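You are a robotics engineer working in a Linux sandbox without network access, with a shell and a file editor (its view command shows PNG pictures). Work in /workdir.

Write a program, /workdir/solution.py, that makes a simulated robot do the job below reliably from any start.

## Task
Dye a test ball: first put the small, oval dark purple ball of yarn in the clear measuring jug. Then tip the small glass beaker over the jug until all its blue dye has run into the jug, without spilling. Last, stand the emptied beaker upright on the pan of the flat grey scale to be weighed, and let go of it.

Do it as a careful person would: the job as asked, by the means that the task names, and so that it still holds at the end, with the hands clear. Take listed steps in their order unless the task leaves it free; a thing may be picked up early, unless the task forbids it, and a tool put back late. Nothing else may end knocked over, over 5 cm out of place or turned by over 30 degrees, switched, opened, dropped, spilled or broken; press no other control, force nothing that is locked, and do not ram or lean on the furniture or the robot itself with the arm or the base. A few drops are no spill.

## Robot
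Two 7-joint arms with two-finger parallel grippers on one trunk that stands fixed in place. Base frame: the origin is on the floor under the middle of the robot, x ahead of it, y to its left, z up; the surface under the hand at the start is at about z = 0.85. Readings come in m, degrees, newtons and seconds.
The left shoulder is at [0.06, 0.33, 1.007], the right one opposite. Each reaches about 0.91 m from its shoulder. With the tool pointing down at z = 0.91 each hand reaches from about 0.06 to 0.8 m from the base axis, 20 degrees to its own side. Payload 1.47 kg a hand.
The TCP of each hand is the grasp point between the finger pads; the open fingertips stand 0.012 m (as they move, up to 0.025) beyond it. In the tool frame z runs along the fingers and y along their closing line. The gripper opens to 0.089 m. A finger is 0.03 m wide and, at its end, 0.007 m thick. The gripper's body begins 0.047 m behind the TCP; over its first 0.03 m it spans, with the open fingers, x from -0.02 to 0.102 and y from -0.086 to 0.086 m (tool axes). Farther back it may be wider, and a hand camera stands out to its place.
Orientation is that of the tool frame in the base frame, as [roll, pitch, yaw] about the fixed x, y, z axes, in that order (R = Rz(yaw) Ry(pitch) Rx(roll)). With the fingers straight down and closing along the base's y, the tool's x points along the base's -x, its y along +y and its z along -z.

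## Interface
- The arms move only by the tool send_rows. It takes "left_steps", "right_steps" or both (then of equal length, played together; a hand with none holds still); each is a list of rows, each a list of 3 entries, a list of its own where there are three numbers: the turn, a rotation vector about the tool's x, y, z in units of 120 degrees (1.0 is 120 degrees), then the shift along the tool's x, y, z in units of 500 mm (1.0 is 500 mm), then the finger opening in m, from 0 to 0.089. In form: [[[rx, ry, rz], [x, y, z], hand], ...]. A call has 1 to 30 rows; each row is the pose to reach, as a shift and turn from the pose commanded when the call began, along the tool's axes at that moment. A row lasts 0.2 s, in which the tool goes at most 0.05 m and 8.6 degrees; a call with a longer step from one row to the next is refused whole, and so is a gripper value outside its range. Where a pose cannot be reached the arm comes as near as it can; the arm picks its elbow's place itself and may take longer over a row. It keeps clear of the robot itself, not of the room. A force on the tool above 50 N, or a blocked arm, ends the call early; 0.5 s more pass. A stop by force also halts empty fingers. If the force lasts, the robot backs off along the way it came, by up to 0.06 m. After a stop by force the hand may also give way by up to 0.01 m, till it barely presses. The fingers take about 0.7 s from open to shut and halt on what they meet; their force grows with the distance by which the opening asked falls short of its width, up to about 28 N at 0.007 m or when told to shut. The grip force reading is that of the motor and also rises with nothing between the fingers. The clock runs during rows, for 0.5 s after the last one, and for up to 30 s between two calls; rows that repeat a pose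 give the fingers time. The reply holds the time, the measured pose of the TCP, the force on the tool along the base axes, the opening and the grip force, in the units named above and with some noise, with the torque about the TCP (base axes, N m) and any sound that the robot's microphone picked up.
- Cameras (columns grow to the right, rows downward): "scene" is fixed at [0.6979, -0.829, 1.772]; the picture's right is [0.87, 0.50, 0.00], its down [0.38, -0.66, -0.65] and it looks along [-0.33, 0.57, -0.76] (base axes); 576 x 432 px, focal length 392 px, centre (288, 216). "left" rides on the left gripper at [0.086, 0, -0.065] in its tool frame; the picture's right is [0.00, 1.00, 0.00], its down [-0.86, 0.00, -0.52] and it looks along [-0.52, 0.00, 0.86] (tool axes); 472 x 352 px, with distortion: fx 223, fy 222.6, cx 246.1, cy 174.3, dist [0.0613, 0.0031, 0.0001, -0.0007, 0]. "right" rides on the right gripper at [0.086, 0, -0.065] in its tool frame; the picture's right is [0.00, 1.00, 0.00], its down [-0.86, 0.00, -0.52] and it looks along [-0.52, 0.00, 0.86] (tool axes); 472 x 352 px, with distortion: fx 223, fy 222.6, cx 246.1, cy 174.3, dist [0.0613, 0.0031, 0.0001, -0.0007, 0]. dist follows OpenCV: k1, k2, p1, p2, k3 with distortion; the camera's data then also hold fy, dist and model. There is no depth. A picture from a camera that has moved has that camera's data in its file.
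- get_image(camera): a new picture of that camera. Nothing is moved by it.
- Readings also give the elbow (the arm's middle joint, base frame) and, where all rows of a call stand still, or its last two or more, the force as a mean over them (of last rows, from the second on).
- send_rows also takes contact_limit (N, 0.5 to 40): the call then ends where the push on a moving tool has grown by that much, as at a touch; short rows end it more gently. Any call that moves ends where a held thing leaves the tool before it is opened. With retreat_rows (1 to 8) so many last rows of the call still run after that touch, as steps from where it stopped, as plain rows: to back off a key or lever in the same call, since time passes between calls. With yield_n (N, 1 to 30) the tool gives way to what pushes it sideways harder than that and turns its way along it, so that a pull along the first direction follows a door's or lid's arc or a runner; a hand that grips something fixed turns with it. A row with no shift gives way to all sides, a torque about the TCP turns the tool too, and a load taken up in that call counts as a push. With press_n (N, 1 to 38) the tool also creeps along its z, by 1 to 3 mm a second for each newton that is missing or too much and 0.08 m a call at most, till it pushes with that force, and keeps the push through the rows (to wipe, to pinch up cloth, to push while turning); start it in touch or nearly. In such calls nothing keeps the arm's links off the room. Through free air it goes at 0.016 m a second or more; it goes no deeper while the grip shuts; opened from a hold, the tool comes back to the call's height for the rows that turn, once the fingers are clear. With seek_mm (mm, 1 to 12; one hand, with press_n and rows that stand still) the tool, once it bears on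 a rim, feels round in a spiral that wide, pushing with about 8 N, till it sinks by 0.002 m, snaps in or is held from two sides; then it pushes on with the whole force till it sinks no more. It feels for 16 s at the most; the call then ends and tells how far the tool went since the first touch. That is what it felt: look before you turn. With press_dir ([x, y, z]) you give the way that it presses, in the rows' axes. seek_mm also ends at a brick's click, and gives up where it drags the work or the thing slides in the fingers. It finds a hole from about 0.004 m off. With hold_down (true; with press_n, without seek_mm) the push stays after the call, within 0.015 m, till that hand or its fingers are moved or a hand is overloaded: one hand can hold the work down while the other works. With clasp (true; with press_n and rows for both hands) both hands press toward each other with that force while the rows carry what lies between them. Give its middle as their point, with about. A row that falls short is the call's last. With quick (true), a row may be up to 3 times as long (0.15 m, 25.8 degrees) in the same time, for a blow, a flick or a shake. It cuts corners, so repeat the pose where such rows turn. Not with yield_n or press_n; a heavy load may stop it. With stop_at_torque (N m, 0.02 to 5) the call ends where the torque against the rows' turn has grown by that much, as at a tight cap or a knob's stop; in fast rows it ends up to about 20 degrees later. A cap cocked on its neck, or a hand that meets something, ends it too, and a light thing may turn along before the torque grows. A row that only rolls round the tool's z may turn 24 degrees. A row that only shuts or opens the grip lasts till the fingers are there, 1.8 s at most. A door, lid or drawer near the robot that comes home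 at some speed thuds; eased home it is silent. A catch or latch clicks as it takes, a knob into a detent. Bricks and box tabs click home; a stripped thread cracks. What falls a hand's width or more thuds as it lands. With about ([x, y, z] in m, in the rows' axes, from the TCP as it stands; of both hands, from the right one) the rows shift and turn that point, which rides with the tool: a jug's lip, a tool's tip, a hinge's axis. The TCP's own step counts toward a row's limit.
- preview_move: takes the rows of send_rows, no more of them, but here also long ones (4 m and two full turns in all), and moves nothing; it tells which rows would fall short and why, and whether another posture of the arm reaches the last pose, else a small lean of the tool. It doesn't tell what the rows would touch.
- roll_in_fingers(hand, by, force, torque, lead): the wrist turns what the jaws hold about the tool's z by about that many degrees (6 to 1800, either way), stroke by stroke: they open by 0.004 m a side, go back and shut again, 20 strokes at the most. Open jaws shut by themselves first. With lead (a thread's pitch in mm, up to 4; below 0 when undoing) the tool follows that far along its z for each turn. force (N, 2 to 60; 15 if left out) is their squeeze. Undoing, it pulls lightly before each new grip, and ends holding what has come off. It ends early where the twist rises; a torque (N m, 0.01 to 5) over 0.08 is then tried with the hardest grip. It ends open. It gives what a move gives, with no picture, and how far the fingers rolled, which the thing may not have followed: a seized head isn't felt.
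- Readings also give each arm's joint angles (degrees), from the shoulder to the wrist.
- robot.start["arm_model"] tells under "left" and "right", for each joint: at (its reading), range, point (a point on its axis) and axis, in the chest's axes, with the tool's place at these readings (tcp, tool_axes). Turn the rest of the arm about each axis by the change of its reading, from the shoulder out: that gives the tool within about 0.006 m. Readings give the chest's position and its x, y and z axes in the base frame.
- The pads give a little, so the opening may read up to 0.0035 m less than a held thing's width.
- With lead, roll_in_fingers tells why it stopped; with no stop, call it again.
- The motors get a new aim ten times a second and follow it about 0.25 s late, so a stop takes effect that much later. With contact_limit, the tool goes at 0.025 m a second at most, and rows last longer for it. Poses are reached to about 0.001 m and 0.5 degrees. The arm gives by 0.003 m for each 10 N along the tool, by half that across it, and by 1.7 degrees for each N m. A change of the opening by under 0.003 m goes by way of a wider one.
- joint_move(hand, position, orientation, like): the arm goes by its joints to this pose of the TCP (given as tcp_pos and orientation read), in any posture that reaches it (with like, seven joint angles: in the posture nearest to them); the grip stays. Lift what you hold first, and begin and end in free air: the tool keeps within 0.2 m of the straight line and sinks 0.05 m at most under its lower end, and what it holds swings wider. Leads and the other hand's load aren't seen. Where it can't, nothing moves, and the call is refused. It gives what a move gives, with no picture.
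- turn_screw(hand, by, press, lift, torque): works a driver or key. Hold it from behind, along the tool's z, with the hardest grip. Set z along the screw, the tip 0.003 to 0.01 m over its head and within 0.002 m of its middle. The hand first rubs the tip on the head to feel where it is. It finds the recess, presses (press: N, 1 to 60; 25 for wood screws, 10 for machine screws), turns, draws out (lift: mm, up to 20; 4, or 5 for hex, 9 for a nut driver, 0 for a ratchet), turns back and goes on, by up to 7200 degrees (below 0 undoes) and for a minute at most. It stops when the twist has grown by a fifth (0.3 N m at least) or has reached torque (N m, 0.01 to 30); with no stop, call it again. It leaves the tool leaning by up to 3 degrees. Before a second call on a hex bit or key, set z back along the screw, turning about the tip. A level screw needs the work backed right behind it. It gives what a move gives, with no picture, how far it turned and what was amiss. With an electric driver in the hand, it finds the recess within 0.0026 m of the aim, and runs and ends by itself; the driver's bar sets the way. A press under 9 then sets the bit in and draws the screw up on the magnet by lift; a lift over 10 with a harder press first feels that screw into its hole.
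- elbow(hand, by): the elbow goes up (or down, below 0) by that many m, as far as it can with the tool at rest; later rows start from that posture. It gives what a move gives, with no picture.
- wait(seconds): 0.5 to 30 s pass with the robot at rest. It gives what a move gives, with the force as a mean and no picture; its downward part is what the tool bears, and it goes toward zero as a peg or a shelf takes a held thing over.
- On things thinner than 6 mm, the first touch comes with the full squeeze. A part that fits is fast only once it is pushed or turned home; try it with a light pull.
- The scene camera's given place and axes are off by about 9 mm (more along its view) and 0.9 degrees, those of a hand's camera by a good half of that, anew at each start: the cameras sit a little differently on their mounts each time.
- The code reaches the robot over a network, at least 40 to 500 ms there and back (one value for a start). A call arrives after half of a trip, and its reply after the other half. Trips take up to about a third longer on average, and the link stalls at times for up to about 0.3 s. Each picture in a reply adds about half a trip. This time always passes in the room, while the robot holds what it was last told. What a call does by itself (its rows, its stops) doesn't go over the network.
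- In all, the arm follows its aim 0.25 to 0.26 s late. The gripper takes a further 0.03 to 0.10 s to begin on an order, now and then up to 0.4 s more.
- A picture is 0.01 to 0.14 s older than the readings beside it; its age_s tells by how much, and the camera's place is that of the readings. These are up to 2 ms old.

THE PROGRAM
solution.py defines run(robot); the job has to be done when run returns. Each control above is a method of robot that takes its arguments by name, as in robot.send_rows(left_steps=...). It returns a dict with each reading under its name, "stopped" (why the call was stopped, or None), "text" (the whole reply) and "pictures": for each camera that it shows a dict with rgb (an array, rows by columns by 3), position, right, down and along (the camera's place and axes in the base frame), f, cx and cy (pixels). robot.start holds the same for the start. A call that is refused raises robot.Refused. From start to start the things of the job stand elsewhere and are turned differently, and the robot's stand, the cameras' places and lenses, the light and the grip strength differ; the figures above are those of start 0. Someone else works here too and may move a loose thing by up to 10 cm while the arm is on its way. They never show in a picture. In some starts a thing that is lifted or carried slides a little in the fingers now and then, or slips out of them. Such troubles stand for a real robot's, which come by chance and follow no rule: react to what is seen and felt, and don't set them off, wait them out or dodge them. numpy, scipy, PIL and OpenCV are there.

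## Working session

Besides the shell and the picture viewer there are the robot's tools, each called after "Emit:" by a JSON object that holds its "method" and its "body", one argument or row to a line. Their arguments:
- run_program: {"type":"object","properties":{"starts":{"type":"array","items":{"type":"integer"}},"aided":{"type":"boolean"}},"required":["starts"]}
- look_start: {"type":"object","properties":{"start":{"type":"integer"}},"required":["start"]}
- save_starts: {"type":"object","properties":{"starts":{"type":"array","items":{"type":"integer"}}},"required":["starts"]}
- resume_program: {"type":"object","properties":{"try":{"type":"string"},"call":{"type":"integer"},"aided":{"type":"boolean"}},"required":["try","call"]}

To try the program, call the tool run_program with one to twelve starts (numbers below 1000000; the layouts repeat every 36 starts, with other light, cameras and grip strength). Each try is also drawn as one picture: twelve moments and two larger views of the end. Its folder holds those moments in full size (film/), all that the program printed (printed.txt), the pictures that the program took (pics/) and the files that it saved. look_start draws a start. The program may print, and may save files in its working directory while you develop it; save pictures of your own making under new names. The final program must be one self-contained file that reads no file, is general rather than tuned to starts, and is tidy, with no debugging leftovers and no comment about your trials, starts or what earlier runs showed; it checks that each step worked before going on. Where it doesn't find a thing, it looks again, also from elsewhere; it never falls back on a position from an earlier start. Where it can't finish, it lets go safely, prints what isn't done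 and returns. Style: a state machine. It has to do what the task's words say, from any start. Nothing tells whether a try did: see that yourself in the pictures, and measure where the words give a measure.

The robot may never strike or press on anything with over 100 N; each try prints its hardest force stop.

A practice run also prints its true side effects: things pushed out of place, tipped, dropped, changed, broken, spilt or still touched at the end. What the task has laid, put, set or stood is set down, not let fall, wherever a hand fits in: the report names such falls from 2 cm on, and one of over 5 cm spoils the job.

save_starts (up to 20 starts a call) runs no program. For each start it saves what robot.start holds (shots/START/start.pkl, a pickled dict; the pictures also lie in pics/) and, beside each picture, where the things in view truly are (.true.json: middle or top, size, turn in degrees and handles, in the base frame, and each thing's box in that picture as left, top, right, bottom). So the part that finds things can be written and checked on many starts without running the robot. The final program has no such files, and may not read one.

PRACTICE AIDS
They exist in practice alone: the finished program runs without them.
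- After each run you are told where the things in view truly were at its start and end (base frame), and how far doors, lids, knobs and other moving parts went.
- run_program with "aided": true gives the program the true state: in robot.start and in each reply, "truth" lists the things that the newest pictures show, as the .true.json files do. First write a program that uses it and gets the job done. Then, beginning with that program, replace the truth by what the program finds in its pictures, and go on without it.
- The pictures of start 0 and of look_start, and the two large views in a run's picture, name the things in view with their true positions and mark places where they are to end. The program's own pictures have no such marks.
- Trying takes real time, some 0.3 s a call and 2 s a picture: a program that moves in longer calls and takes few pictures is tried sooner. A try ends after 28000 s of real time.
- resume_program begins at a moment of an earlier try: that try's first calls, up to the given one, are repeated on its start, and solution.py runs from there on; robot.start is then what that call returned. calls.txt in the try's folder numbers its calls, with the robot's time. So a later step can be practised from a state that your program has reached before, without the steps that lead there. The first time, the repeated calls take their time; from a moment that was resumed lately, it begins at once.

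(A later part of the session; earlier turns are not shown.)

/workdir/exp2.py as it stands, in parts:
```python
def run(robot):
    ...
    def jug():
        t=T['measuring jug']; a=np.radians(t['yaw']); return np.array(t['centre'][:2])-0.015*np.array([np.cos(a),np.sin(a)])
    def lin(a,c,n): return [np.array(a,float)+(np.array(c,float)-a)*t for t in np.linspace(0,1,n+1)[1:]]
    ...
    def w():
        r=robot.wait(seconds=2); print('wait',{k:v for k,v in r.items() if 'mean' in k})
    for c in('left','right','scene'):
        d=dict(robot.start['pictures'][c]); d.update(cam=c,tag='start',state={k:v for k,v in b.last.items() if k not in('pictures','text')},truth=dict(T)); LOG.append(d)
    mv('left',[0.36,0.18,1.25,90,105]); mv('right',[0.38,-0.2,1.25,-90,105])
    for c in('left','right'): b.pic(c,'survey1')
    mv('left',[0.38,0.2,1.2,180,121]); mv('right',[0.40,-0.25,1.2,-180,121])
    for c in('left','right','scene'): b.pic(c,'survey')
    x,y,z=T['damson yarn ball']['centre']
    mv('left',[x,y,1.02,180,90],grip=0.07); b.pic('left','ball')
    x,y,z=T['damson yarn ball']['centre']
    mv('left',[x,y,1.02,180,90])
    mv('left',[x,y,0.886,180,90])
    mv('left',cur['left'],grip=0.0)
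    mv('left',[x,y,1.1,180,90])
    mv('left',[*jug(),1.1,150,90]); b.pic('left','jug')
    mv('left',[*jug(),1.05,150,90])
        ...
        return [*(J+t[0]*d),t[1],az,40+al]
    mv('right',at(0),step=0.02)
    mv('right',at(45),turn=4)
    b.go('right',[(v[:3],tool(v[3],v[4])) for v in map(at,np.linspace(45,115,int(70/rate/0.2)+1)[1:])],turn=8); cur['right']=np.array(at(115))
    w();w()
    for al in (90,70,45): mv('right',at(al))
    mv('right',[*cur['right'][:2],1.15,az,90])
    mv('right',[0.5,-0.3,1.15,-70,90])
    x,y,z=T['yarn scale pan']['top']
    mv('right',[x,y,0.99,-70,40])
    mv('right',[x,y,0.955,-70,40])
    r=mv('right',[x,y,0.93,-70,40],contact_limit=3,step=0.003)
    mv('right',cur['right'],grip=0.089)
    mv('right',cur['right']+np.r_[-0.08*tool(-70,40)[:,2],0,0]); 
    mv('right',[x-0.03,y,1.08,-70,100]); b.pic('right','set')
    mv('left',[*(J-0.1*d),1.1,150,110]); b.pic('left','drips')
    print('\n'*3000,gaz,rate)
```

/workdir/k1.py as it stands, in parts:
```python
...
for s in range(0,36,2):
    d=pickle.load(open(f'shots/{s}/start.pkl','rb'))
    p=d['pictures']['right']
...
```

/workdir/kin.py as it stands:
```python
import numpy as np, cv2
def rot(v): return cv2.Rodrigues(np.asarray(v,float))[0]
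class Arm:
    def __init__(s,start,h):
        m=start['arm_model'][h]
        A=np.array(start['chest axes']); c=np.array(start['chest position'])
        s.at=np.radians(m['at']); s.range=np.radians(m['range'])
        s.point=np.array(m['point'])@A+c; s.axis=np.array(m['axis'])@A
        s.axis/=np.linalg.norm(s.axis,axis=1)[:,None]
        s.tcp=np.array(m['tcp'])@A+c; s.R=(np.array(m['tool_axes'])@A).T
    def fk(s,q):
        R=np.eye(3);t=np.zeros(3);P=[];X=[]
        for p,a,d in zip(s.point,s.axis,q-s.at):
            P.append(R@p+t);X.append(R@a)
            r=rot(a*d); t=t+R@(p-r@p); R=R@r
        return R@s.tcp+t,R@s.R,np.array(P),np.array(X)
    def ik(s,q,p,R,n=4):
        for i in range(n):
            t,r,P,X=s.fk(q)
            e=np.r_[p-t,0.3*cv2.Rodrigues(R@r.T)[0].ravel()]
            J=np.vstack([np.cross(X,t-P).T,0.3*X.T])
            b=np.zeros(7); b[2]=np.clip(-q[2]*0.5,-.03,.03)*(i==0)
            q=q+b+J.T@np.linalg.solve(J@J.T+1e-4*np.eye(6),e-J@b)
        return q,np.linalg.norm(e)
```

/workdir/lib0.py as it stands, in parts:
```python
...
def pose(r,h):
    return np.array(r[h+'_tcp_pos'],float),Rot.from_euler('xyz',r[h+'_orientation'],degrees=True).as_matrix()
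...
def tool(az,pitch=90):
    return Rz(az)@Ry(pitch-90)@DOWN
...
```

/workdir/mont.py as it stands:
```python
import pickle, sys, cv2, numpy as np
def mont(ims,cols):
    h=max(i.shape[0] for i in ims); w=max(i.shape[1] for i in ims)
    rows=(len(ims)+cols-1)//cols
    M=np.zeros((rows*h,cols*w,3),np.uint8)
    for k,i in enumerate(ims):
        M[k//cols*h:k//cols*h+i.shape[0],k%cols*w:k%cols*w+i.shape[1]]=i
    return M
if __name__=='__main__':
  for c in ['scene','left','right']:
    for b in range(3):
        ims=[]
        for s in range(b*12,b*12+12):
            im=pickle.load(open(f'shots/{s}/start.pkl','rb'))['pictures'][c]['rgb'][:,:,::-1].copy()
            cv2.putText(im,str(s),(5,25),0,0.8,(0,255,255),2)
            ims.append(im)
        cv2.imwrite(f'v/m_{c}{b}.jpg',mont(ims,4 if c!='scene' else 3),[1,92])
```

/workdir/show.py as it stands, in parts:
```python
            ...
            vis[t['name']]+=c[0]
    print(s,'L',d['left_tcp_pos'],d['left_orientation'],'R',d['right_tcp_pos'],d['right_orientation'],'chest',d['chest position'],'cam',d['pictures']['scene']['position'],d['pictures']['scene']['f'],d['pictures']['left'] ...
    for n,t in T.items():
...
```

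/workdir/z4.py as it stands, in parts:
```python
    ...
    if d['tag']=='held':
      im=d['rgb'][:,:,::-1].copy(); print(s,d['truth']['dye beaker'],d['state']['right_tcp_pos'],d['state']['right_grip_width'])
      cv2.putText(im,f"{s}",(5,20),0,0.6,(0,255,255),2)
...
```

View /workdir/v/z.jpg

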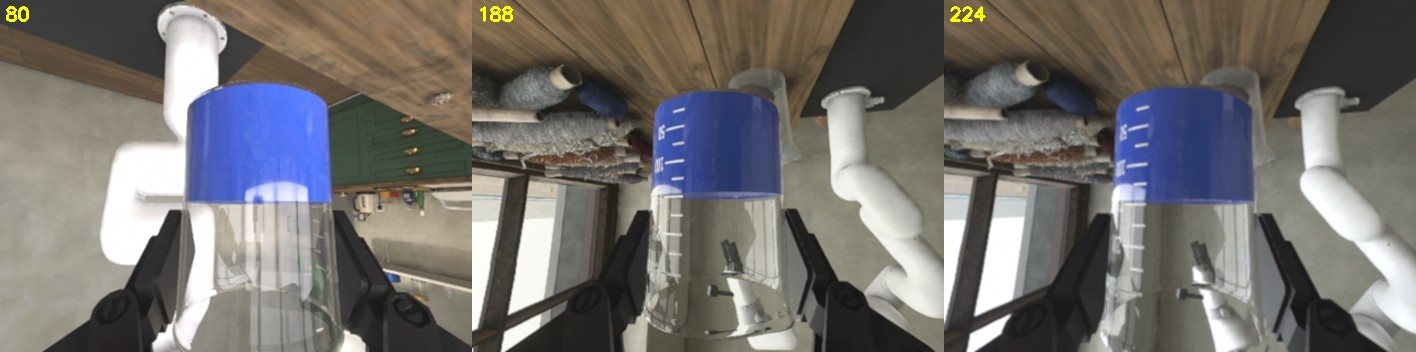

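```bash
cd /workdir; mkdir -p src; cat > src/a_head.py <<'E'
"""Dye a test ball: ball into the jug, dye into the jug, beaker onto the scale.

The left hand moves the ball and then watches the jug; the right hand moves the
beaker.  Lengths are in metres and angles in degrees, in the base frame.
"""
from dataclasses import dataclass
from enum import Enum
from itertools import combinations

import cv2
import numpy as np
from scipy import ndimage
from scipy.optimize import least_squares, minimize

HANDS = ("left", "right")
CAMERAS = HANDS + ("scene",)
UP = np.array([0.0, 0.0, 1.0])

# The table, and the part of it that the arms can reach.
TABLE = 0.85
AREA_LOW, AREA_HIGH = np.array([0.10, -0.75]), np.array([0.95, 0.75])

# Sizes of the things.
BALL_RADIUS, BALL_LENGTH = 0.0195, 0.067
JUG_HEIGHT, JUG_RADIUS, JUG_FOOT_RADIUS = 0.145, 0.059, 0.046
JUG_SPOUT_REACH, JUG_HANDLE_REACH = 0.071, 0.101
JUG_TOP = TABLE + JUG_HEIGHT
BEAKER_HEIGHT, BEAKER_RADIUS = 0.095, 0.035
DYE_RADIUS, DYE_FLOOR, DYE_LEVEL = 0.032, 0.003, 0.048
SCALE_LENGTH, SCALE_WIDTH, SCALE_TOP = 0.21, 0.16, TABLE + 0.018
PAN_OFFSET = 0.018


# ---------------------------------------------------------------- geometry

def rotation(vector):
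    """The rotation matrix of a rotation vector."""
    return cv2.Rodrigues(np.radians(np.asarray(vector, float)))[0]


def rotation_vector(matrix):
    """The rotation vector of a turn of less than 180 degrees."""
    sine = (matrix - matrix.T)[[2, 0, 1], [1, 2, 0]] / 2
    size = np.linalg.norm(sine)
    return sine * np.degrees(np.arctan2(size, (np.trace(matrix) - 1) / 2)) / max(size, 1e-12)


def heading(angle):
    """The level unit vector (or vectors) at this angle from the base's x."""
    angle = np.radians(angle)
    return np.stack([np.cos(angle), np.sin(angle), np.zeros_like(angle)], -1)


def bearing(vector):
    return np.degrees(np.arctan2(vector[1], vector[0]))


def at_height(point, z):
    return np.array([point[0], point[1], z])


def apart(a, b):
    """The level distance between two points."""
    return np.hypot(a[0] - b[0], a[1] - b[1])


def table_grid(cell, z=TABLE):
    """Points over the reachable area; rows run along x and columns along y."""
    x, y = (np.arange(low, high, cell) for low, high in zip(AREA_LOW, AREA_HIGH))
    return np.stack(np.broadcast_arrays(x[:, None], y[None, :], z), -1).astype(np.float32)


@dataclass
class Place:
    """Where a thing rests on the table, and how it is turned."""
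    foot: np.ndarray
    yaw: float = 0.0

E
cat > src/b_view.py <<'E'

# ---------------------------------------------------------------- pictures

class View:
    """A picture with its camera's geometry.

    `mount` is the camera's error on its mount: a shift and a turn in its own
    axes.  All views of a camera share it, so calibrating it mends them all.
    """

    def __init__(self, camera, picture, mount):
        self.camera, self.mount = camera, mount
        self.rgb = np.asarray(picture["rgb"], np.float32)
        self.given_place = np.array(picture["position"], float)
        self.given_axes = np.array([picture["right"], picture["down"], picture["along"]], float).T
        self.focal = np.array([picture["f"], picture.get("fy", picture["f"])])
        self.centre = np.array([picture["cx"], picture["cy"]]) - 0.5
        self.k1, self.k2 = picture.get("dist", (0, 0))[:2]
        self.colour, self.wood = self.balance()

    def balance(self):
        """Log colours (brightness, redness, blueness) relative to the table's wood, and where that wood is bare."""
        red, green, blue = np.log(cv2.GaussianBlur(self.rgb, (0, 0), 0.8) + 6).transpose(2, 0, 1)
        colour = np.dstack([(red + green + blue) / 3, red - green, blue - green])
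        samples, seen = self.sample(colour, table_grid(0.01))
        brown = seen & (samples[..., 1] > 0.02) & (samples[..., 2] < -0.1)
        if brown.sum() < 30:
            samples, brown = colour, colour[..., 2] <= np.percentile(colour[..., 2], 20)
        colour -= np.median(samples[brown], axis=0)
        light, redness, blueness = cv2.GaussianBlur(colour, (0, 0), 1.0).transpose(2, 0, 1)
        return colour, (abs(redness) < 0.09) & (abs(blueness) < 0.14) & (light > -0.9) & (light < 0.45)

    @property
    def place(self):
        return self.given_place + self.given_axes @ self.mount[:3]

    @property
    def axes(self):
        return self.given_axes @ rotation(self.mount[3:])

    def stretch(self, flat):
        square = np.minimum((flat ** 2).sum(-1, keepdims=True), 9.0)
        return 1 + self.k1 * square + self.k2 * square ** 2

    def project(self, points):
        local = (points - self.place) @ self.axes
        flat = local[..., :2] / np.maximum(local[..., 2:], 1e-4)
        return flat * self.stretch(flat) * self.focal + self.centre

    def locate(self, pixels, z):
        """The points at height z that these pixels show."""
        flat = bent = (np.asarray(pixels, float) - self.centre) / self.focal
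        for _ in range(6):
            flat = bent / self.stretch(flat)
        rays = np.concatenate([flat, np.ones_like(flat[..., :1])], -1) @ self.axes.T
        return self.place + rays * (z - self.place[2]) / np.minimum(rays[..., 2:], -1e-3)

    def sample(self, image, points):
        """An image's values at points of the room (a 2-d array of them), and which of them are in the picture."""
        pixels = np.clip(self.project(points), -9, 9999).astype(np.float32)
        seen = ((pixels >= 0) & (pixels <= np.array(image.shape[1::-1]) - 1)).all(-1)
        return cv2.remap(np.asarray(image, np.float32), pixels, None, cv2.INTER_LINEAR), seen


def grain(view, cell):
    """The wood's grain as seen from straight above, and where it is clear of other things."""
    grid = table_grid(cell)
    light, seen = view.sample(view.colour[..., 0], grid)
    wood = ndimage.binary_closing(view.sample(view.wood, grid)[0] > 0.5, iterations=2)
    bare = ndimage.binary_erosion(wood & seen, iterations=2).astype(np.float32)
    shade = cv2.GaussianBlur(light * bare, (0, 0), 5) / (cv2.GaussianBlur(bare, (0, 0), 5) + 1e-3)
    return cv2.GaussianBlur((light - shade) * bare, (0, 0), 1.0), bare


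def match_grain(first, second, cell, search, half=14):
    """Pairs of table points at which two grain maps show the same spot."""
    (image_a, bare_a), (image_b, bare_b) = first, second
    rim = half + search
    usable = np.pad(cv2.blur(bare_a * bare_b, (2 * half + 1,) * 2)[rim:-rim, rim:-rim] > 0.9, rim)
    corners = cv2.goodFeaturesToTrack(image_a, 40, 0.02, 12, mask=usable.astype(np.uint8), blockSize=9)
    pairs = []
    for col, row in [] if corners is None else corners[:, 0].astype(int):
        patch = image_a[row - half:row + half + 1, col - half:col + half + 1]
        around = image_b[row - rim:row + rim + 1, col - rim:col + rim + 1]
        fit = cv2.matchTemplate(around, patch, cv2.TM_CCOEFF_NORMED)
        i, j = np.unravel_index(fit.argmax(), fit.shape)
        if fit[i, j] > 0.65 and 0 < i < 2 * search and 0 < j < 2 * search:
            fine = [(a - c) / (2 * (a - 2 * b + c) - 1e-9) for a, b, c in (fit[i - 1:i + 2, j], fit[i, j - 1:j + 2])]
            pairs.append([(row, col), (row + i - search + fine[0], col + j - search + fine[1])])
    level = np.reshape(pairs, (-1, 2, 2)) * cell + AREA_LOW
    return np.concatenate([level, np.full_like(level[..., :1], TABLE)], -1)


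def calibrate(views, mounts, cell=0.002):
    """Set the cameras' mount errors so that all views agree on the table's grain."""
    spread = np.tile([0.005, 0.005, 0.01, 0.6, 0.6, 0.6], len(mounts))

    def misfit(scaled):
        for mount, value in zip(mounts.values(), (scaled * spread).reshape(-1, 6)):
            mount[:] = value
        gaps = [(a.locate(in_a, TABLE) - b.locate(in_b, TABLE))[:, :2].ravel() for a, b, in_a, in_b in matches]
        gaps = np.concatenate(gaps) / noise
        return np.concatenate([np.sign(gaps) * np.sqrt(np.log1p(gaps ** 2)), scaled])

    for search, noise in ((26, 0.004), (5, 0.001)):
        maps = [grain(view, cell) for view in views]
        matches = []
        for (a, map_a), (b, map_b) in combinations(zip(views, maps), 2):
            pairs = match_grain(map_a, map_b, cell, search)
            matches.append((a, b, a.project(pairs[:, 0]), b.project(pairs[:, 1])))
        result = least_squares(misfit, np.concatenate(list(mounts.values())) / spread, max_nfev=40)
        misfit(result.x)
    return result

E
cat > t1.py <<'E'
exec(open('src/a_head.py').read()+open('src/b_view.py').read())
import pickle,time
from mont import mont
np.set_printoptions(precision=2,suppress=True,linewidth=200)
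ims=[]
for s in (44,80,116,152,188,224,260,296):
    L=pickle.load(open(f'runs/006_start{s}/log.pkl','rb'))
    for tags in (('start','survey1','survey'),('start','survey'),('start','survey1','survey','ball','jug','in','drips','set')):
        M={c:np.zeros(6) for c in CAMERAS}
        V=[View(d['cam'],d,M[d['cam']]) for d in L if d['tag'] in tags and not(d['cam']=='scene' and d['tag']=='start')]
        t=time.time(); r=calibrate(V,M)
        print(s,len(r.fun)//2,'%.2f'%np.median(abs(r.fun)),'%.1fs'%(time.time()-t),*[M[c]*[1e3,1e3,1e3,1,1,1] for c in M])
E
python3 t1.py
cat > k2.py <<'E'
import pickle,re,numpy as np,cv2
from kin import *
from lib0 import tool
np.set_printoptions(precision=0,suppress=True,linewidth=200)
d=pickle.load(open(f'shots/8/start.pkl','rb'))
A=Arm(d,'right')
way=[[*d['right_tcp_pos'],0,90],[0.42,-0.25,1.2,-180,121],[.353,-.263,1.1,-250,90],[.378,-.334,.985,-250,40],[.3557,-.267,.922,-250,40],[.354,-.268,1.1,-250,40],[.348,-.046,1.0975,-250,40],[.349,-.051,1.062,-250,85],[.3415,-.03,1.056,-250,130],[.335,-.012,1.061,-250,155],[.349,-.051,1.062,-250,85],[.349,-.052,1.149,-250,90],[.5,-.3,1.15,-70,90],[.658,-.448,.99,-70,40]]
real=[[16.4,-41.3,0.7,125.5,-8.9,66.0,18.5],[-2.5,-34.7,10.5,125.4,5.9,88.9,76.2],[-5.9,-4.7,-19.6,125.9,31.5,96.7,37.6],[-2.0,-7.7,-14.5,140.5,36.7,82.9,37.2],[-2.7,-18.8,-14.5,122.2,35.6,105.8,55.1],[10.6,-21.1,6.4,128.1,52.7,82.1,74.1],[8.3,-19.2,28.0,118.6,14.0,77.5,102.1],[17.0,10.1,51.8,97.8,-33.7,107.2,139.5],[38.7,30.3,45.7,83.8,-52.5,133.8,147.4],[5.7,-19.8,30.1,118.7,14.9,77.5,101.2],[4.5,-16.0,32.0,100.6,8.5,92.9,106.0],[10.3,-5.2,-6.0,92.6,-0.6,92.3,-105.5],[10.5,16.9,-8.9,104.2,-57.0,56.4,-75.6]]
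way=np.array(way,float)
def ik(q,p,R):
    for i in range(3):
        t,r,P,X=A.fk(q)
        e=np.r_[p-t,0.3*cv2.Rodrigues(R@r.T)[0].ravel()]
        J=np.vstack([np.cross(X,t-P).T,0.3*X.T])
        q=q+J.T@np.linalg.solve(J@J.T+1e-4*np.eye(6),e)
    return q
q=A.at
for a,b,r in zip(way,way[1:],real):
    for t in np.linspace(0,1,20): c=a+(b-a)*t; q=ik(q,c[:3],tool(c[3],c[4]))
    print(np.degrees(q),np.array(r)); q=np.radians(r)
E
python3 k2.py
```

```text
44 725 0.26 2.4s [-3.98 -1.29  8.35 -0.14 -0.3   0.1 ] [-2.9   6.54  0.34 -0.2   0.39 -0.  ] [ 4.68 -2.13 -2.68 -0.53 -0.03 -0.65]
44 361 0.22 1.3s [-4.35 -0.83  8.32 -0.09 -0.27  0.1 ] [-3.2   6.81  0.43 -0.18  0.41 -0.  ] [ 3.71 -2.15 -2.29 -0.53  0.02 -0.68]
44 1824 0.38 6.1s [-3.55 -1.3   9.54 -0.13 -0.32  0.09] [-2.47  7.79  0.78 -0.06  0.35  0.03] [ 4.03 -2.7  -1.43 -0.55  0.   -0.66]
80 741 0.27 2.2s [-5.27 -4.74  3.66 -0.08  0.6  -0.06] [-5.65  0.01 -3.48 -0.29 -0.11 -0.34] [ 1.7   7.09  0.36  0.41 -0.56  0.88]
80 371 0.22 1.1s [-5.63 -3.91  3.56 -0.01  0.63 -0.12] [-5.79  0.36 -3.49 -0.25 -0.09 -0.36] [ 2.03  6.87  0.37  0.4  -0.58  0.86]
80 1904 0.39 5.9s [-5.06 -5.39  3.59 -0.13  0.58  0.05] [-5.52  1.14 -2.94 -0.16 -0.12 -0.28] [ 1.78  5.27  1.43  0.31 -0.53  0.97]
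116 738 0.26 2.0s [-0.57  2.75  3.87 -0.36  0.03  0.17] [ 3.78  1.35 -1.38  0.51 -0.52 -0.13] [  0.21  -2.69 -11.92  -0.06   0.27   0.12]
116 373 0.20 1.0s [-0.29  2.41  4.15 -0.41  0.03  0.1 ] [ 3.27  0.48 -1.19  0.43 -0.48 -0.16] [  0.31  -1.6  -11.27  -0.01   0.25   0.08]
116 1965 0.37 4.5s [ 0.09  2.22  2.94 -0.42 -0.06  0.26] [ 3.84  1.32 -1.27  0.51 -0.52 -0.07] [ -1.5   -6.56 -13.49  -0.22   0.36   0.21]
152 734 0.32 2.2s [-1.14 -1.13 -1.6   0.04  0.17 -0.07] [-4.18  0.88 -3.54  0.04  0.04 -0.46] [ 4.24 -0.92 -7.35 -0.17  0.88  0.35]
152 374 0.24 1.1s [-1.23 -1.3  -1.48  0.01  0.17 -0.08] [-3.    1.18 -3.8   0.06 -0.04 -0.47] [ 4.38  0.58 -6.66 -0.1   0.87  0.34]
152 1860 0.42 5.4s [ 0.24 -0.73 -0.56  0.1   0.05 -0.06] [-3.39  1.08 -2.88  0.07 -0.03 -0.43] [ 4.23 -1.54 -6.31 -0.21  0.89  0.41]
188 730 0.32 1.9s [ 0.   -5.16 -3.34 -0.33  0.12 -0.05] [ -1.38  -0.83 -10.63  -0.17   0.46   0.26] [-0.99  0.36 -5.92 -0.03 -0.15  0.05]
188 354 0.22 1.1s [-0.27 -5.03 -3.06 -0.33  0.17 -0.08] [ -1.15   0.08 -10.58  -0.06   0.46   0.26] [-1.29  0.19 -5.7  -0.04 -0.14  0.03]
188 1941 0.44 4.6s [ 1.07 -5.19 -2.61 -0.31  0.03  0.05] [-1.87  0.73 -9.87  0.    0.5   0.36] [-2.07  1.72 -3.29  0.04 -0.09  0.15]
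224 748 0.31 1.9s [-1.65 -1.36 -4.34 -0.15  0.24 -0.51] [ 0.57 -1.2  -0.5  -0.21  0.56 -0.29] [ -0.88 -12.08   1.57  -0.51  -0.7    0.63]
224 378 0.21 1.1s [-2.23 -0.59 -4.68 -0.08  0.28 -0.52] [ 0.62  0.31 -0.59 -0.04  0.58 -0.3 ] [ -2.35 -11.44   1.18  -0.47  -0.65   0.61]
224 1873 0.41 4.9s [-1.03 -1.52 -3.51 -0.14  0.18 -0.45] [ 0.55  0.26  0.42 -0.05  0.56 -0.24] [ -3.34 -14.09   3.24  -0.6   -0.57   0.66]
260 735 0.25 2.0s [-6.72 -0.63  8.54  0.26 -0.02 -0.06] [ 1.61 -3.19 10.06 -0.22  0.6   0.39] [-0.51  0.88  8.99 -0.6   0.65  0.75]
260 372 0.21 1.1s [-6.15 -1.33  8.92  0.19 -0.06 -0.06] [ 1.49 -3.75 10.04 -0.29  0.6   0.41] [-0.64  1.86  9.79 -0.57  0.65  0.76]
260 1900 0.36 5.1s [-6.42 -0.23  7.57  0.28 -0.06 -0.13] [ 1.85 -3.68  9.71 -0.29  0.57  0.4 ] [-1.74  0.43  7.74 -0.61  0.7   0.72]
296 753 0.28 1.8s [0.45 0.55 1.74 0.06 0.01 0.11] [-1.59 -3.07 -1.5   0.29  0.02 -0.23] [-0.38 -2.16  1.27 -0.09 -0.69 -0.09]
296 379 0.20 1.0s [0.15 0.9  1.6  0.08 0.03 0.11] [-1.24 -1.77 -1.83  0.44  0.02 -0.25] [-0.26 -1.27  1.41 -0.04 -0.69 -0.11]
296 1979 0.37 5.0s [ 0.91  0.89  2.35  0.11 -0.03  0.18] [-1.18 -1.79 -0.94  0.43 -0.02 -0.17] [-0.   -3.07  2.42 -0.15 -0.69  0.  ]
[ 17. -41.   1. 125.  -9.  66.  19.] [ 16. -41.   1. 126.  -9.  66.  18.]
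[ -2. -35.  10. 126.   6.  89.  76.] [ -2. -35.  10. 125.   6.  89.  76.]
[ -6.  -4. -20. 126.  32.  97.  38.] [ -6.  -5. -20. 126.  32.  97.  38.]
[ -2.  -8. -15. 140.  37.  83.  37.] [ -2.  -8. -14. 140.  37.  83.  37.]
[ -2. -19. -15. 122.  36. 106.  55.] [ -3. -19. -14. 122.  36. 106.  55.]
[  9. -21.   8. 128.  53.  83.  74.] [ 11. -21.   6. 128.  53.  82.  74.]
[  8. -19.  28. 119.  14.  78. 102.] [  8. -19.  28. 119.  14.  78. 102.]
[ 16.  10.  53.  98. -34. 107. 140.] [ 17.  10.  52.  98. -34. 107. 140.]
[ 38.  31.  47.  84. -53. 134. 147.] [ 39.  30.  46.  84. -52. 134. 147.]
[  7. -19.  29. 119.  14.  78. 102.] [  6. -20.  30. 119.  15.  78. 101.]
[  5. -16.  32. 100.   8.  93. 106.] [  4. -16.  32. 101.   8.  93. 106.]
[  11.   -5.   -6.   92.   -1.   93. -106.] [  10.   -5.   -6.   93.   -1.   92. -106.]
[ 11.  17.  -9. 104. -57.  57. -76.] [ 10.  17.  -9. 104. -57.  56. -76.]
```

```bash
cd /workdir; cat > t2.py <<'E'
exec(open('src/a_head.py').read()+open('src/b_view.py').read())
import pickle,time
from mont import mont
np.set_printoptions(precision=2,suppress=True,linewidth=200)
acc={}
def patch(v,c,yaw,z,half,n=400):
    g=np.linspace(-half,half,n)
    P=at_height(c,z)+g[None,:,None]*heading(yaw)+g[:,None,None]*heading(yaw-90)
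    return v.sample(v.rgb,P)[0]
for s in (44,80,116,152,188,224,260,296):
    L=pickle.load(open(f'runs/006_start{s}/log.pkl','rb'))
    M={c:np.zeros(6) for c in CAMERAS}
    V=[View(d['cam'],d,M[d['cam']]) for d in L]
    calibrate([v for v,d in zip(V,L) if d['tag'] in('start','survey','survey1')],M)
    T=L[0]['truth']
    for v,d in zip(V,L):
        if d['tag']=='in':
            t=T['measuring jug']; c=np.array(t['centre'])-0.015*heading(t['yaw'])
            acc.setdefault(('rim',.11),[]).append(patch(v,c,t['yaw'],JUG_TOP,.11))
            acc.setdefault(('foot',.11),[]).append(patch(v,c,t['yaw'],TABLE,.11))
        if d['tag']=='ball':
            t=T['damson yarn ball']; acc.setdefault(('ball',.05),[]).append(patch(v,t['centre'],0,.869,.05))
            print('ball',v.sample(v.colour,np.array([[t['centre']]]))[0].ravel(),end=' ')
        if d['tag']=='survey' and d['cam']=='right':
            t=T['yarn scale pan']; acc.setdefault(('scale',.14),[]).append(patch(v,t['top'],4,.868,.14))
            print('scale',v.sample(v.colour,np.array([[t['top']]]))[0].ravel(),'dye',v.sample(v.colour,np.array([[T['dye beaker']['centre']]]))[0].ravel(),'navy',v.sample(v.colour,np.array([[[.606,-.024,.873]]]))[0].ravel(),end=' ')
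        if d['tag']=='beaker' and abs(d['state']['right_orientation'][1])>20:
            t=T['dye beaker']; c=np.array(t['centre'])+0.002*heading(t['yaw'])
            k=2; im=cv2.resize(d['rgb'],None,fx=k,fy=k,interpolation=cv2.INTER_CUBIC)
            for r,z in ((DYE_RADIUS,DYE_FLOOR),(DYE_RADIUS,DYE_LEVEL),(.0355,.095)):
                for u in (v.project(at_height(c,TABLE+z)+r*heading(np.arange(0,360,10.)))+.5)*k-.5: cv2.circle(im,tuple(np.round(u).astype(int).tolist()),1,(255,0,0),-1)
            if s in(80,116,188,260): acc[(s,0)]=[im[40:440,300:700]]
    print()
ims=[]
for (k,half),a in acc.items():
    im=np.mean(a,0).astype(np.uint8)[:,:,::-1].copy()
    if half:
      for x in np.arange(-half,half+1e-6,0.01):
        for y in np.arange(-half,half+1e-6,0.01):
            cv2.circle(im,(int(round((x+half)/2/half*399)),int(round((y+half)/2/half*399))),1 if round(x*100)%5==0 and round(y*100)%5==0 else 0,(0,0,255),-1)
    ims.append(im)
cv2.imwrite('v/z.png',mont(ims,4))
E
python3 t2.py
```

```text
scale [ 0.68 -0.18  0.25] dye [ 0.16 -0.54  0.97] navy [-0.4  -0.29  0.57] ball [-0.03  0.09  0.44] 
scale [ 0.65 -0.19  0.25] dye [ 0.16 -0.54  0.96] navy [-0.46 -0.27  0.55] ball [0.01 0.08 0.44] 
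scale [ 0.59 -0.18  0.25] dye [ 0.18 -0.54  0.95] navy [-0.4  -0.3   0.57] ball [-0.03  0.08  0.43] 
scale [ 0.64 -0.18  0.25] dye [ 0.2  -0.53  0.96] navy [-0.41 -0.29  0.56] ball [-0.01  0.07  0.43] 
scale [ 0.61 -0.18  0.25] dye [ 0.15 -0.55  0.96] navy [-0.41 -0.3   0.58] ball [-0.02  0.08  0.44] 
scale [ 0.6  -0.19  0.25] dye [ 0.18 -0.53  0.96] navy [-0.4  -0.3   0.56] ball [-0.03  0.08  0.43] 
scale [ 0.61 -0.18  0.26] dye [ 0.17 -0.54  0.96] navy [-0.41 -0.31  0.58] ball [-0.06  0.08  0.43] 
scale [ 0.58 -0.18  0.25] dye [ 0.17 -0.53  0.96] navy [-0.45 -0.29  0.57] ball [-0.04  0.09  0.45] 
```

View /workdir/v/z.png

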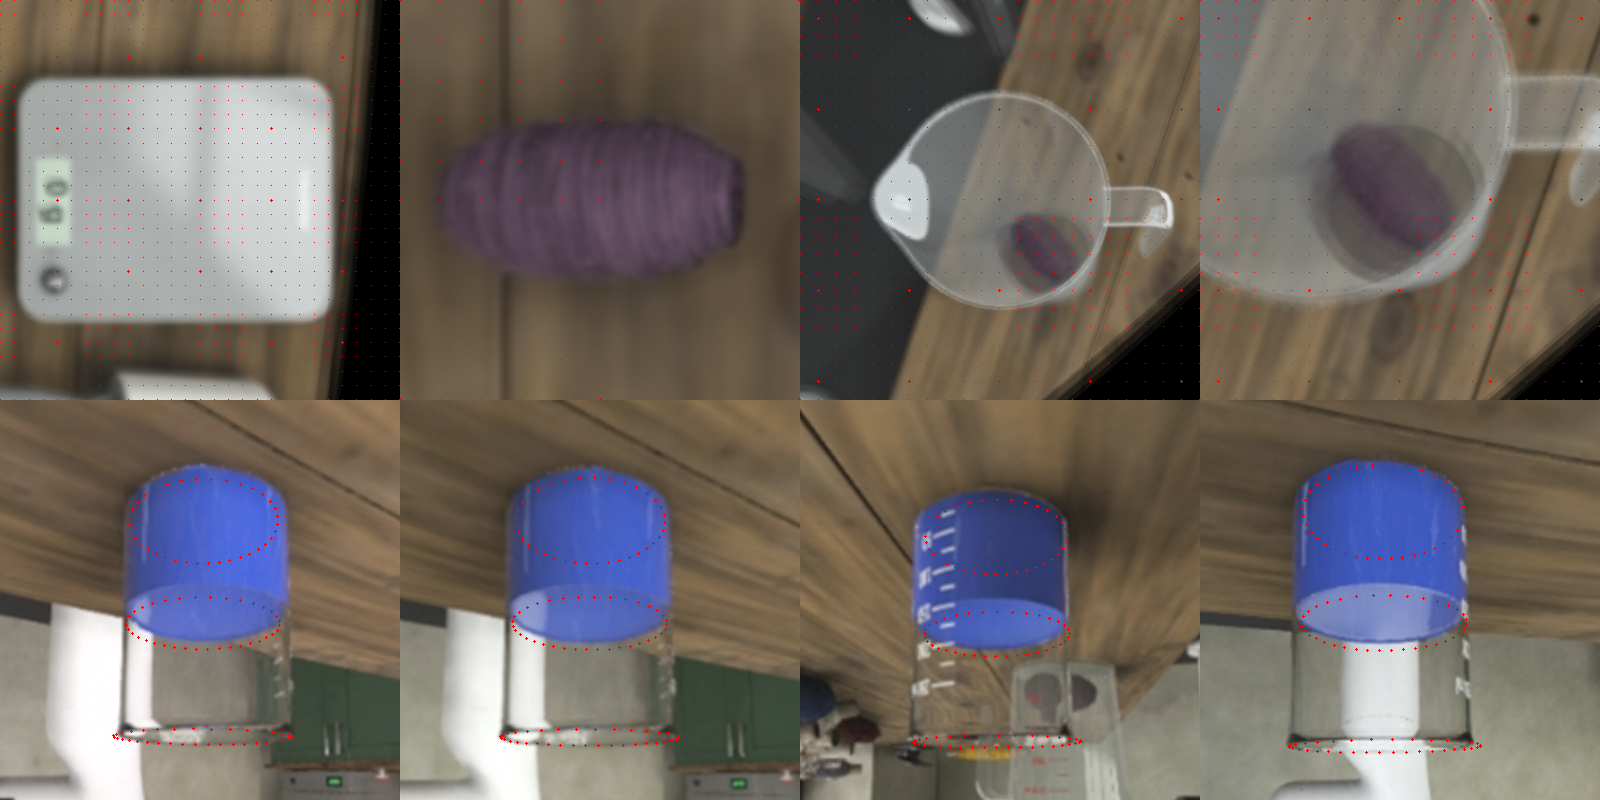

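```bash
cd /workdir; cat > t3.py <<'E'
exec(open('src/a_head.py').read()+open('src/b_view.py').read().replace("colour -= np.median(samples[brown], axis=0)","self.med=np.median(samples[brown], axis=0); self.n=brown.sum(); colour -= self.med"))
import pickle
np.set_printoptions(precision=2,suppress=True,linewidth=200)
L=pickle.load(open(f'runs/004_start8/log.pkl','rb'))
for c in ('left','right'):
  print(c,[ (d['tag'],*[round(float(x),2) for x in View(c,d,np.zeros(6)).med]) for d in L if d['cam']==c][::2])
for c in CAMERAS:
  m=np.array([View(c,pickle.load(open(f'shots/{s}/start.pkl','rb'))['pictures'][c],np.zeros(6)).med for s in range(36)])
  print(c,m.min(0),m.mean(0),m.max(0))
E
python3 t3.py
```

```text
left [('survey', 4.57, 0.15, -0.25), ('ball', 4.54, 0.14, -0.24), ('jug', 4.61, 0.15, -0.25), ('jug', 4.66, 0.15, -0.24), ('jug', 4.57, 0.15, -0.25), ('pour60', 4.59, 0.15, -0.25), ('pour80', 4.53, 0.15, -0.25), ('pour100', 4.55, 0.15, -0.25)]
right [('survey', 4.47, 0.17, -0.27), ('beaker', 4.52, 0.14, -0.21), ('held', 4.55, 0.13, -0.2), ('held', 4.5, 0.15, -0.24), ('pour60', 4.46, 0.16, -0.26), ('pour80', 4.47, 0.17, -0.27), ('pour100', 4.59, 0.17, -0.27), ('scale', 4.4, 0.18, -0.27), ('set', 4.22, 0.14, -0.19)]
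left [ 4.42  0.1  -0.28] [ 4.62  0.17 -0.24] [ 4.85  0.23 -0.19]
right [ 4.41  0.08 -0.27] [ 4.62  0.17 -0.25] [ 4.78  0.25 -0.18]
scene [ 4.31  0.1  -0.27] [ 4.46  0.16 -0.23] [ 4.63  0.19 -0.18]
```

```bash
cd /workdir; python3 - <<'E'
s=open('src/a_head.py').read()
a=s.index('BALL_RADIUS,'); b=s.index('# ------')
s=s[:a]+'''BALL_RADIUS, BALL_LENGTH = 0.0195, 0.067
JUG_HEIGHT, JUG_RADIUS, JUG_FOOT_RADIUS = 0.145, 0.0585, 0.046
JUG_SPOUT_REACH, JUG_HANDLE_REACH = 0.070, 0.101
JUG_TOP = TABLE + JUG_HEIGHT
BEAKER_HEIGHT, BEAKER_RADIUS = 0.095, 0.035
DYE_RADIUS, DYE_FLOOR, DYE_LEVEL = 0.033, 0.002, 0.046
SCALE_LENGTH, SCALE_WIDTH, SCALE_CORNER, SCALE_TOP = 0.22, 0.171, 0.018, TABLE + 0.018
PAN_OFFSET, DISPLAY_OFFSET = 0.018, -0.085


'''+s[b:]
s=s.replace('''def table_grid(''','''def circle(radius, z=0.0, count=36):
    return radius * heading(np.arange(count) * 360 / count) + z * UP


def table_grid(''')
s=s.replace('''    yaw: float = 0.0
''','''    yaw: float = 0.0

    def put(self, points):
        """Points given in the thing's own axes, in the base frame."""
        return self.foot + np.asarray(points) @ rotation(self.yaw * UP).T
''')
open('src/a_head.py','w').write(s)
s=open('src/b_view.py').read()
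a=s.index('class View'); b=s.index('    @property')
s=s[:a]+'''class Camera:
    """What has been learnt about one camera; all its views share it."""

    def __init__(self):
        self.mount = np.zeros(6)    # its shift and turn from the given pose, in its own axes
        self.wood = None            # the colour in which it shows the table


class View:
    """A picture with its camera's geometry, in log colours relative to the table's wood."""

    def __init__(self, camera, picture):
        self.camera = camera
        self.given_place = np.array(picture["position"], float)
        self.given_axes = np.array([picture["right"], picture["down"], picture["along"]], float).T
        self.focal = np.array([picture["f"], picture.get("fy", picture["f"])])
        self.centre = np.array([picture["cx"], picture["cy"]]) - 0.5
        self.k1, self.k2 = picture.get("dist", (0, 0))[:2]
        red, green, blue = np.log(np.asarray(picture["rgb"], np.float32) + 6).transpose(2, 0, 1)
        colour = np.dstack([(red + green + blue) / 3, red - green, blue - green])
        if camera.wood is None:
            samples, seen = self.sample(cv2.blur(colour, (3, 3)), table_grid(0.01))
            warmth = (samples[..., 1] - samples[..., 2])[seen]
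            camera.wood = np.median(samples[seen][warmth > np.percentile(warmth, 80) - 0.15], axis=0)
        self.sharp = colour[..., 0] - camera.wood[0]
        self.light, self.red, self.blue = cv2.split(cv2.GaussianBlur(colour - camera.wood, (0, 0), 0.9))
        self.bare = (abs(self.red) < 0.07) & (abs(self.blue) < 0.1) & (self.light > -0.9) & (self.light < 0.45)

'''+s[b:]
s=s.replace('self.mount[:3]','self.camera.mount[:3]').replace('self.mount[3:]','self.camera.mount[3:]').replace('view.colour[..., 0]','view.light').replace('view.wood,','view.bare,')
s=s.replace('def calibrate(views, mounts, cell','def calibrate(views, cameras, cell').replace('len(mounts))','len(cameras))')
s=s.replace('''        for mount, value in zip(mounts.values(), (scaled * spread).reshape(-1, 6)):
            mount[:] = value''','''        for camera, mount in zip(cameras, (scaled * spread).reshape(-1, 6)):
            camera.mount = mount''').replace('np.concatenate(list(mounts.values()))','np.concatenate([camera.mount for camera in cameras])')
s=s.replace('''    def locate(self''','''    def pixel_size(self, point):
        """How long a pixel is at this point."""
        return max((point - self.place) @ self.axes[:, 2], 0.02) / self.focal[0]

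    def locate(self''')
open('src/b_view.py','w').write(s)
E
cat > src/c_find.py <<'E'

# ---------------------------------------------------------------- finding things

def ball_shape():
    along = np.linspace(-0.5, 0.5, 13)
    rings = [circle(BALL_RADIUS * np.sqrt(1 - (t / 0.6) ** 2), t * BALL_LENGTH, 20) for t in along]
    return np.concatenate(rings)[:, ::-1] + BALL_RADIUS * UP


def scale_shape():
    corner = circle(SCALE_CORNER, count=32)
    inner = np.array([SCALE_LENGTH, SCALE_WIDTH, 0]) / 2 - SCALE_CORNER
    return corner + np.sign(corner) * inner + (SCALE_TOP - TABLE) * UP


BALL_SHAPE, SCALE_SHAPE = ball_shape(), scale_shape()
DYE_SHAPE = np.concatenate([circle(DYE_RADIUS, DYE_FLOOR), circle(DYE_RADIUS, DYE_LEVEL)])
COMPASS = circle(1.0, count=24)[:, :2]


def purple(view, least=0.27):
    return (view.blue + 1.3 * view.red > least) & (view.blue > 0.2) & (view.red > -0.13) & (view.red < 0.2)


def dye_blue(view):
    return (view.red < -0.2) & ((view.blue > 0.7) | ((view.blue > 0.45) & (view.light > -0.15)))


def pale_grey(view):
    return (abs(view.red + 0.18) < 0.1) & (abs(view.blue - 0.25) < 0.14) & (view.light > 0.15)


def outlines(mask, least_area=25):
    """The outline pixels of each patch of a mask."""
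    mask = cv2.morphologyEx(mask.astype(np.uint8), cv2.MORPH_CLOSE, np.ones((3, 3), np.uint8))
    mask = cv2.morphologyEx(mask, cv2.MORPH_OPEN, cv2.getStructuringElement(cv2.MORPH_CROSS, (3, 3)))
    found = cv2.findContours(mask, cv2.RETR_EXTERNAL, cv2.CHAIN_APPROX_NONE)[0]
    return [outline[:, 0] for outline in found if cv2.contourArea(outline) >= least_area]


def extents(pixels):
    """How far a set of pixels reaches in each direction of the picture."""
    return (pixels @ COMPASS.T).max(0)


def fit_patches(view, mask, shape, tolerance):
    """Yield (doubt, place) for each patch of the mask whose outline is that of the shape resting on the table."""
    for outline in outlines(mask):
        cut_off = (outline == 0).any() or (outline == np.array(mask.shape[::-1]) - 1).any()
        level = view.locate(outline, TABLE + shape[:, 2].mean())[:, :2]
        middle = level.mean(0)
        if cut_off or (middle < AREA_LOW).any() or (middle > AREA_HIGH).any():
            continue
        size = view.pixel_size(at_height(middle, TABLE))

        def misfit(pose):
            drawn = view.project(Place(at_height(pose, TABLE), pose[2]).put(shape))
            return extents(drawn) - extents(outline) - 0.4

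        start = [*middle, bearing(np.linalg.eigh(np.cov(level.T))[1][:, 1])]
        if np.abs(misfit(start)).mean() * size > 0.02:
            continue
        fit = least_squares(misfit, start, x_scale=[0.01, 0.01, 20], loss="soft_l1")
        error = np.sqrt(np.mean(fit.fun ** 2)) * size
        if error < tolerance and cv2.contourArea(outline) > 0.8 * cv2.contourArea(cv2.convexHull(outline)):
            yield error + size, Place(at_height(fit.x, TABLE), fit.x[2])


def surest(sightings):
    return min(sightings, key=lambda sighting: sighting[0], default=(None, None))[1]


def find_ball(views):
    return surest(found for view in views for found in fit_patches(view, purple(view), BALL_SHAPE, 0.003))


def find_beaker(views):
    return surest(found for view in views for found in fit_patches(view, dye_blue(view), DYE_SHAPE, 0.003))


def find_scale(views):
    """The scale, turned so that its own x runs from the display to the pan."""
    strip = np.stack(np.broadcast_arrays(DISPLAY_OFFSET + np.linspace(-0.01, 0.01, 9)[:, None],
                                         np.linspace(-0.068, 0.068, 50), SCALE_TOP - TABLE), -1)
    sightings = []
    for view in views:
        marks = cv2.morphologyEx(view.light, cv2.MORPH_BLACKHAT, np.ones((15, 15), np.uint8))
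        for doubt, place in fit_patches(view, pale_grey(view), SCALE_SHAPE, 0.005):
            ends = (place, Place(place.foot, place.yaw + 180))
            sightings.append((doubt, max(ends, key=lambda end: (view.sample(marks, end.put(strip))[0] ** 2).mean())))
    return surest(sightings)


def jug_rim(angles):
    """Points of the jug's rim in its own axes: the handle is along x and the spout opposite."""
    from_spout = np.abs(angles % 360 - 180)
    radius = JUG_RADIUS + (JUG_SPOUT_REACH - JUG_RADIUS) * np.exp(-(from_spout / 21) ** 1.6)
    return radius[..., None] * heading(angles) + JUG_HEIGHT * UP


def line_strength(on, one_side, other_side):
    """How well brightnesses on and beside a line show a thin bright line, from -1 to 1."""
    return np.tanh((on - np.maximum(one_side, other_side)) / 0.04 + 0.5)


def rim_votes(view, cell):
    """For each place of the table, how much of a jug's rim the view shows above it."""
    light, seen = view.sample(view.light, table_grid(cell, JUG_TOP))
    seen = ndimage.binary_erosion(seen, iterations=3) & (view.place[2] > JUG_TOP + 0.1)

    def shifted(image, by):
        move = np.float32([[1, 0, -by[1] / cell], [0, 1, -by[0] / cell]])
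        return cv2.warpAffine(image, move, image.shape[::-1])

    votes = np.zeros_like(light)
    for across in heading(np.arange(0, 180, 7.5)):
        line = line_strength(light, shifted(light, 0.005 * across), shifted(light, -0.005 * across)) * seen
        votes += shifted(line, JUG_RADIUS * across) + shifted(line, -JUG_RADIUS * across)
    return votes / 48


def rim_evidence(view, jug):
    """The share of the jug's rim that shows as a bright line."""
    angles = np.arange(0, 360, 3.0)
    rim = jug.put(jug_rim(angles))
    pixels = view.project(rim)
    along = np.roll(pixels, -1, 0) - np.roll(pixels, 1, 0)
    across = along[:, ::-1] * [1, -1] / (np.linalg.norm(along, axis=1, keepdims=True) + 1e-9)
    reach = max(2.5, 0.004 / view.pixel_size(rim.mean(0)))
    strips = np.clip(pixels + across * reach * np.array([-1, -0.3, 0, 0.3, 1])[:, None, None], -9, 9999)
    light = cv2.remap(view.light, strips.astype(np.float32), None, cv2.INTER_LINEAR, borderValue=np.nan)
    return np.nan_to_num(np.tanh((light[1:4].mean(0) - np.maximum(light[0], light[4])) / 0.08 + 0.2)).mean()


def covered(view, points):
    """For each row of points, the share behind which the view shows no bare wood (all of it, if out of sight)."""
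    bare, seen = view.sample(view.bare, points)
    return 1 - (bare * seen).mean(-1)


def handle_yaw(views, foot):
    """The direction in which the jug's handle hides the wood and the spout bends the rim."""
    yaws = np.arange(0, 360, 6.0)
    bow = np.array([(0.068, 0.135), (0.075, 0.135), (0.082, 0.134), (0.09, 0.128), (0.095, 0.11), (0.097, 0.08)])
    points = foot + heading(yaws)[:, None] * bow[:, :1] + bow[:, 1:] * UP
    score = sum(covered(view, points) + 4 * np.array([rim_evidence(view, Place(foot, yaw)) for yaw in yaws])
                for view in views)
    return yaws[ndimage.gaussian_filter1d(score, 1, mode="wrap").argmax()]


def find_jug(views, cell=0.002):
    """The jug, by its bright rim over a body that dulls the wood in every view."""
    grid = table_grid(cell)
    votes = cv2.GaussianBlur(sum(np.maximum(rim_votes(view, cell), 0) ** 2 for view in views), (0, 0), 0.7)
    peaks = np.argwhere(votes == ndimage.maximum_filter(votes, 9))
    body = np.concatenate([circle(0.8 * JUG_FOOT_RADIUS, z, 12) for z in (0.04, 0.08, 0.12)])[None]
    sightings = []
    for row, col in peaks[np.argsort(-votes[tuple(peaks.T)])[:3]]:
        foot = grid[row, col].astype(float)
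        if min(covered(view, foot + body)[0] for view in views) < 0.5:
            continue
        yaw = handle_yaw(views, foot)

        def moved(change):
            return Place(foot + [change[0] / 1000, change[1] / 1000, 0], yaw + 3 * change[2])

        fit = minimize(lambda change: -sum(rim_evidence(view, moved(change)) for view in views), np.zeros(3),
                       method="Nelder-Mead", options={"initial_simplex": 2 * np.eye(4, 3, -1), "xatol": 0.1})
        jug = moved(fit.x)
        jug.ev=[rim_evidence(view, jug) for view in views]; jug.cov=[covered(view, foot + body)[0] for view in views]; jug.v=votes[row,col]
        DBG.append(jug)
        if max(rim_evidence(view, jug) for view in views) > 0.35:
            sightings.append((fit.fun, jug))
    return surest(sightings)

DBG=[]
E
cat > ev.py <<'E'
exec(''.join(open(f'src/{n}.py').read() for n in('a_head','b_view','c_find')))
import pickle,time,json,glob
from mont import mont
np.set_printoptions(precision=2,suppress=True,linewidth=200)
def truth(T):
    o={}
    t=T['damson yarn ball']; o['ball']=Place(np.array(t['centre'])-BALL_RADIUS*UP,t['yaw']+90)
    t=T['measuring jug']; o['jug']=Place(at_height(np.array(t['centre'])-0.015*heading(t['yaw']),TABLE),t['yaw'])
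    t=T['dye beaker']; o['beaker']=Place(np.array(t['centre'])+0.002*heading(t['yaw'])-0.047*UP,t['yaw'])
    t=T['yarn scale pan']; o['scale']=Place(at_height(np.array(t['top'])-0.018*heading(t['yaw']+90),TABLE),t['yaw']+90)
    return o
F=dict(ball=find_ball,beaker=find_beaker,scale=find_scale,jug=find_jug)
def err(k,p,t):
    if p is None: return None
    per={'ball':180,'beaker':1e-9}.get(k,360)
    return np.r_[(p.foot-t.foot)[:2]*1000,(p.yaw-t.yaw+per/2)%per-per/2]
E
cat > t4.py <<'E'
exec(open('ev.py').read())
res={}
for s in (44,80,116,152,188,224,260,296):
    L=pickle.load(open(f'runs/006_start{s}/log.pkl','rb'))
    C={c:Camera() for c in CAMERAS}
    V=[View(C[d['cam']],d) for d in L]
    calibrate([v for v,d in zip(V,L) if d['tag'] in('start','survey')],list(C.values()))
    T=truth(L[0]['truth'])
    for i,(v,d) in enumerate(zip(V,L)):
        for k in F:
            DBG.clear()
            p=F[k]([v]); e=err(k,p,T[k])
            if e is not None and k=='jug': e=np.r_[e,p.ev,p.cov,p.v]
            res.setdefault((k,i,d['cam'],d['tag']),[]).append(e)
for key in sorted(res):
    a=np.array([e for e in res[key] if e is not None])
    if len(a): print(key,len(a),a.mean(0),a.std(0))
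E
time python3 t4.py
```

```text
('ball', 0, 'left', 'start') 8 [ 0.42 -0.69  0.47] [0.73 0.39 0.19]
('ball', 1, 'right', 'start') 4 [-0.24 -0.71  1.35] [0.2  0.24 0.24]
('ball', 2, 'scene', 'start') 8 [-0.9  -0.55 -1.23] [0.76 0.38 2.28]
('ball', 3, 'left', 'survey1') 8 [-0.09 -0.08  0.73] [0.68 0.23 0.84]
('ball', 5, 'left', 'survey') 8 [-0.48 -0.37  0.4 ] [0.56 0.35 0.76]
('ball', 7, 'scene', 'survey') 8 [-0.82 -0.34 -0.38] [0.72 0.65 1.62]
('ball', 8, 'left', 'ball') 8 [-0.33  0.26  0.13] [0.57 0.35 0.29]
('ball', 10, 'left', 'in') 8 [-110.65 -222.42  -30.77] [5.18 8.   1.47]
('ball', 12, 'right', 'beaker') 2 [299.43 138.33 -60.48] [0.23 1.08 3.57]
('beaker', 0, 'left', 'start') 5 [ 2.45 -2.45 -0.  ] [1.11 1.03 0.  ]
('beaker', 1, 'right', 'start') 1 [ 5.4  -2.64  0.  ] [0. 0. 0.]
('beaker', 2, 'scene', 'start') 8 [ 0.8  -0.71  0.  ] [1.23 1.13 0.  ]
('beaker', 6, 'right', 'survey') 2 [-1.72 -1.16  0.  ] [0.15 0.19 0.  ]
('beaker', 7, 'scene', 'survey') 8 [ 0.9  -0.88  0.  ] [1.13 1.11 0.  ]
('beaker', 11, 'right', 'beaker') 2 [ 1.08 -0.97 -0.  ] [0.66 0.14 0.  ]
('beaker', 12, 'right', 'beaker') 8 [ 2.09 -0.4  -0.  ] [0.85 1.67 0.  ]
('beaker', 15, 'left', 'drips') 2 [ 2.63 19.18  0.  ] [9.21 2.32 0.  ]
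('jug', 0, 'left', 'start') 6 [ 0.75 -0.78 -1.39  0.46  0.86  0.16] [0.6  0.64 0.87 0.07 0.03 0.01]
('jug', 1, 'right', 'start') 6 [-0.15 -2.34  7.05  0.62  0.79  0.23] [0.71 1.19 4.57 0.13 0.02 0.07]
('jug', 2, 'scene', 'start') 1 [   0.68   -1.26 -178.26    0.48    1.      0.19] [0. 0. 0. 0. 0. 0.]
('jug', 5, 'left', 'survey') 8 [  0.43   1.45 -48.46   0.46   0.92   0.14] [ 0.46  1.08 43.1   0.07  0.03  0.04]
('jug', 7, 'scene', 'survey') 1 [  1.01  -1.34 179.27   0.46   1.     0.19] [0. 0. 0. 0. 0. 0.]
('jug', 9, 'left', 'jug') 3 [ 1.13  0.54 65.52  0.4   1.    0.15] [ 0.28  0.36 58.65  0.02  0.    0.03]
('jug', 10, 'left', 'in') 8 [  1.01  -0.22 101.16   0.43   1.     0.17] [ 0.38  0.78 10.36  0.04  0.    0.05]
('scale', 1, 'right', 'start') 6 [ -0.08   1.19 -29.47] [ 0.83  2.05 67.08]
('scale', 2, 'scene', 'start') 8 [1.72 0.38 0.15] [1.51 2.15 0.31]
('scale', 6, 'right', 'survey') 5 [ 1.67 -0.54  0.3 ] [0.78 1.9  0.12]
('scale', 7, 'scene', 'survey') 8 [1.78 0.33 0.18] [1.4  2.06 0.28]
('scale', 14, 'right', 'set') 8 [ 0.44 -0.85  0.1 ] [ 0.78  0.96 89.89]
real	0m43.466s
user	0m51.608s
sys	0m3.718s
```

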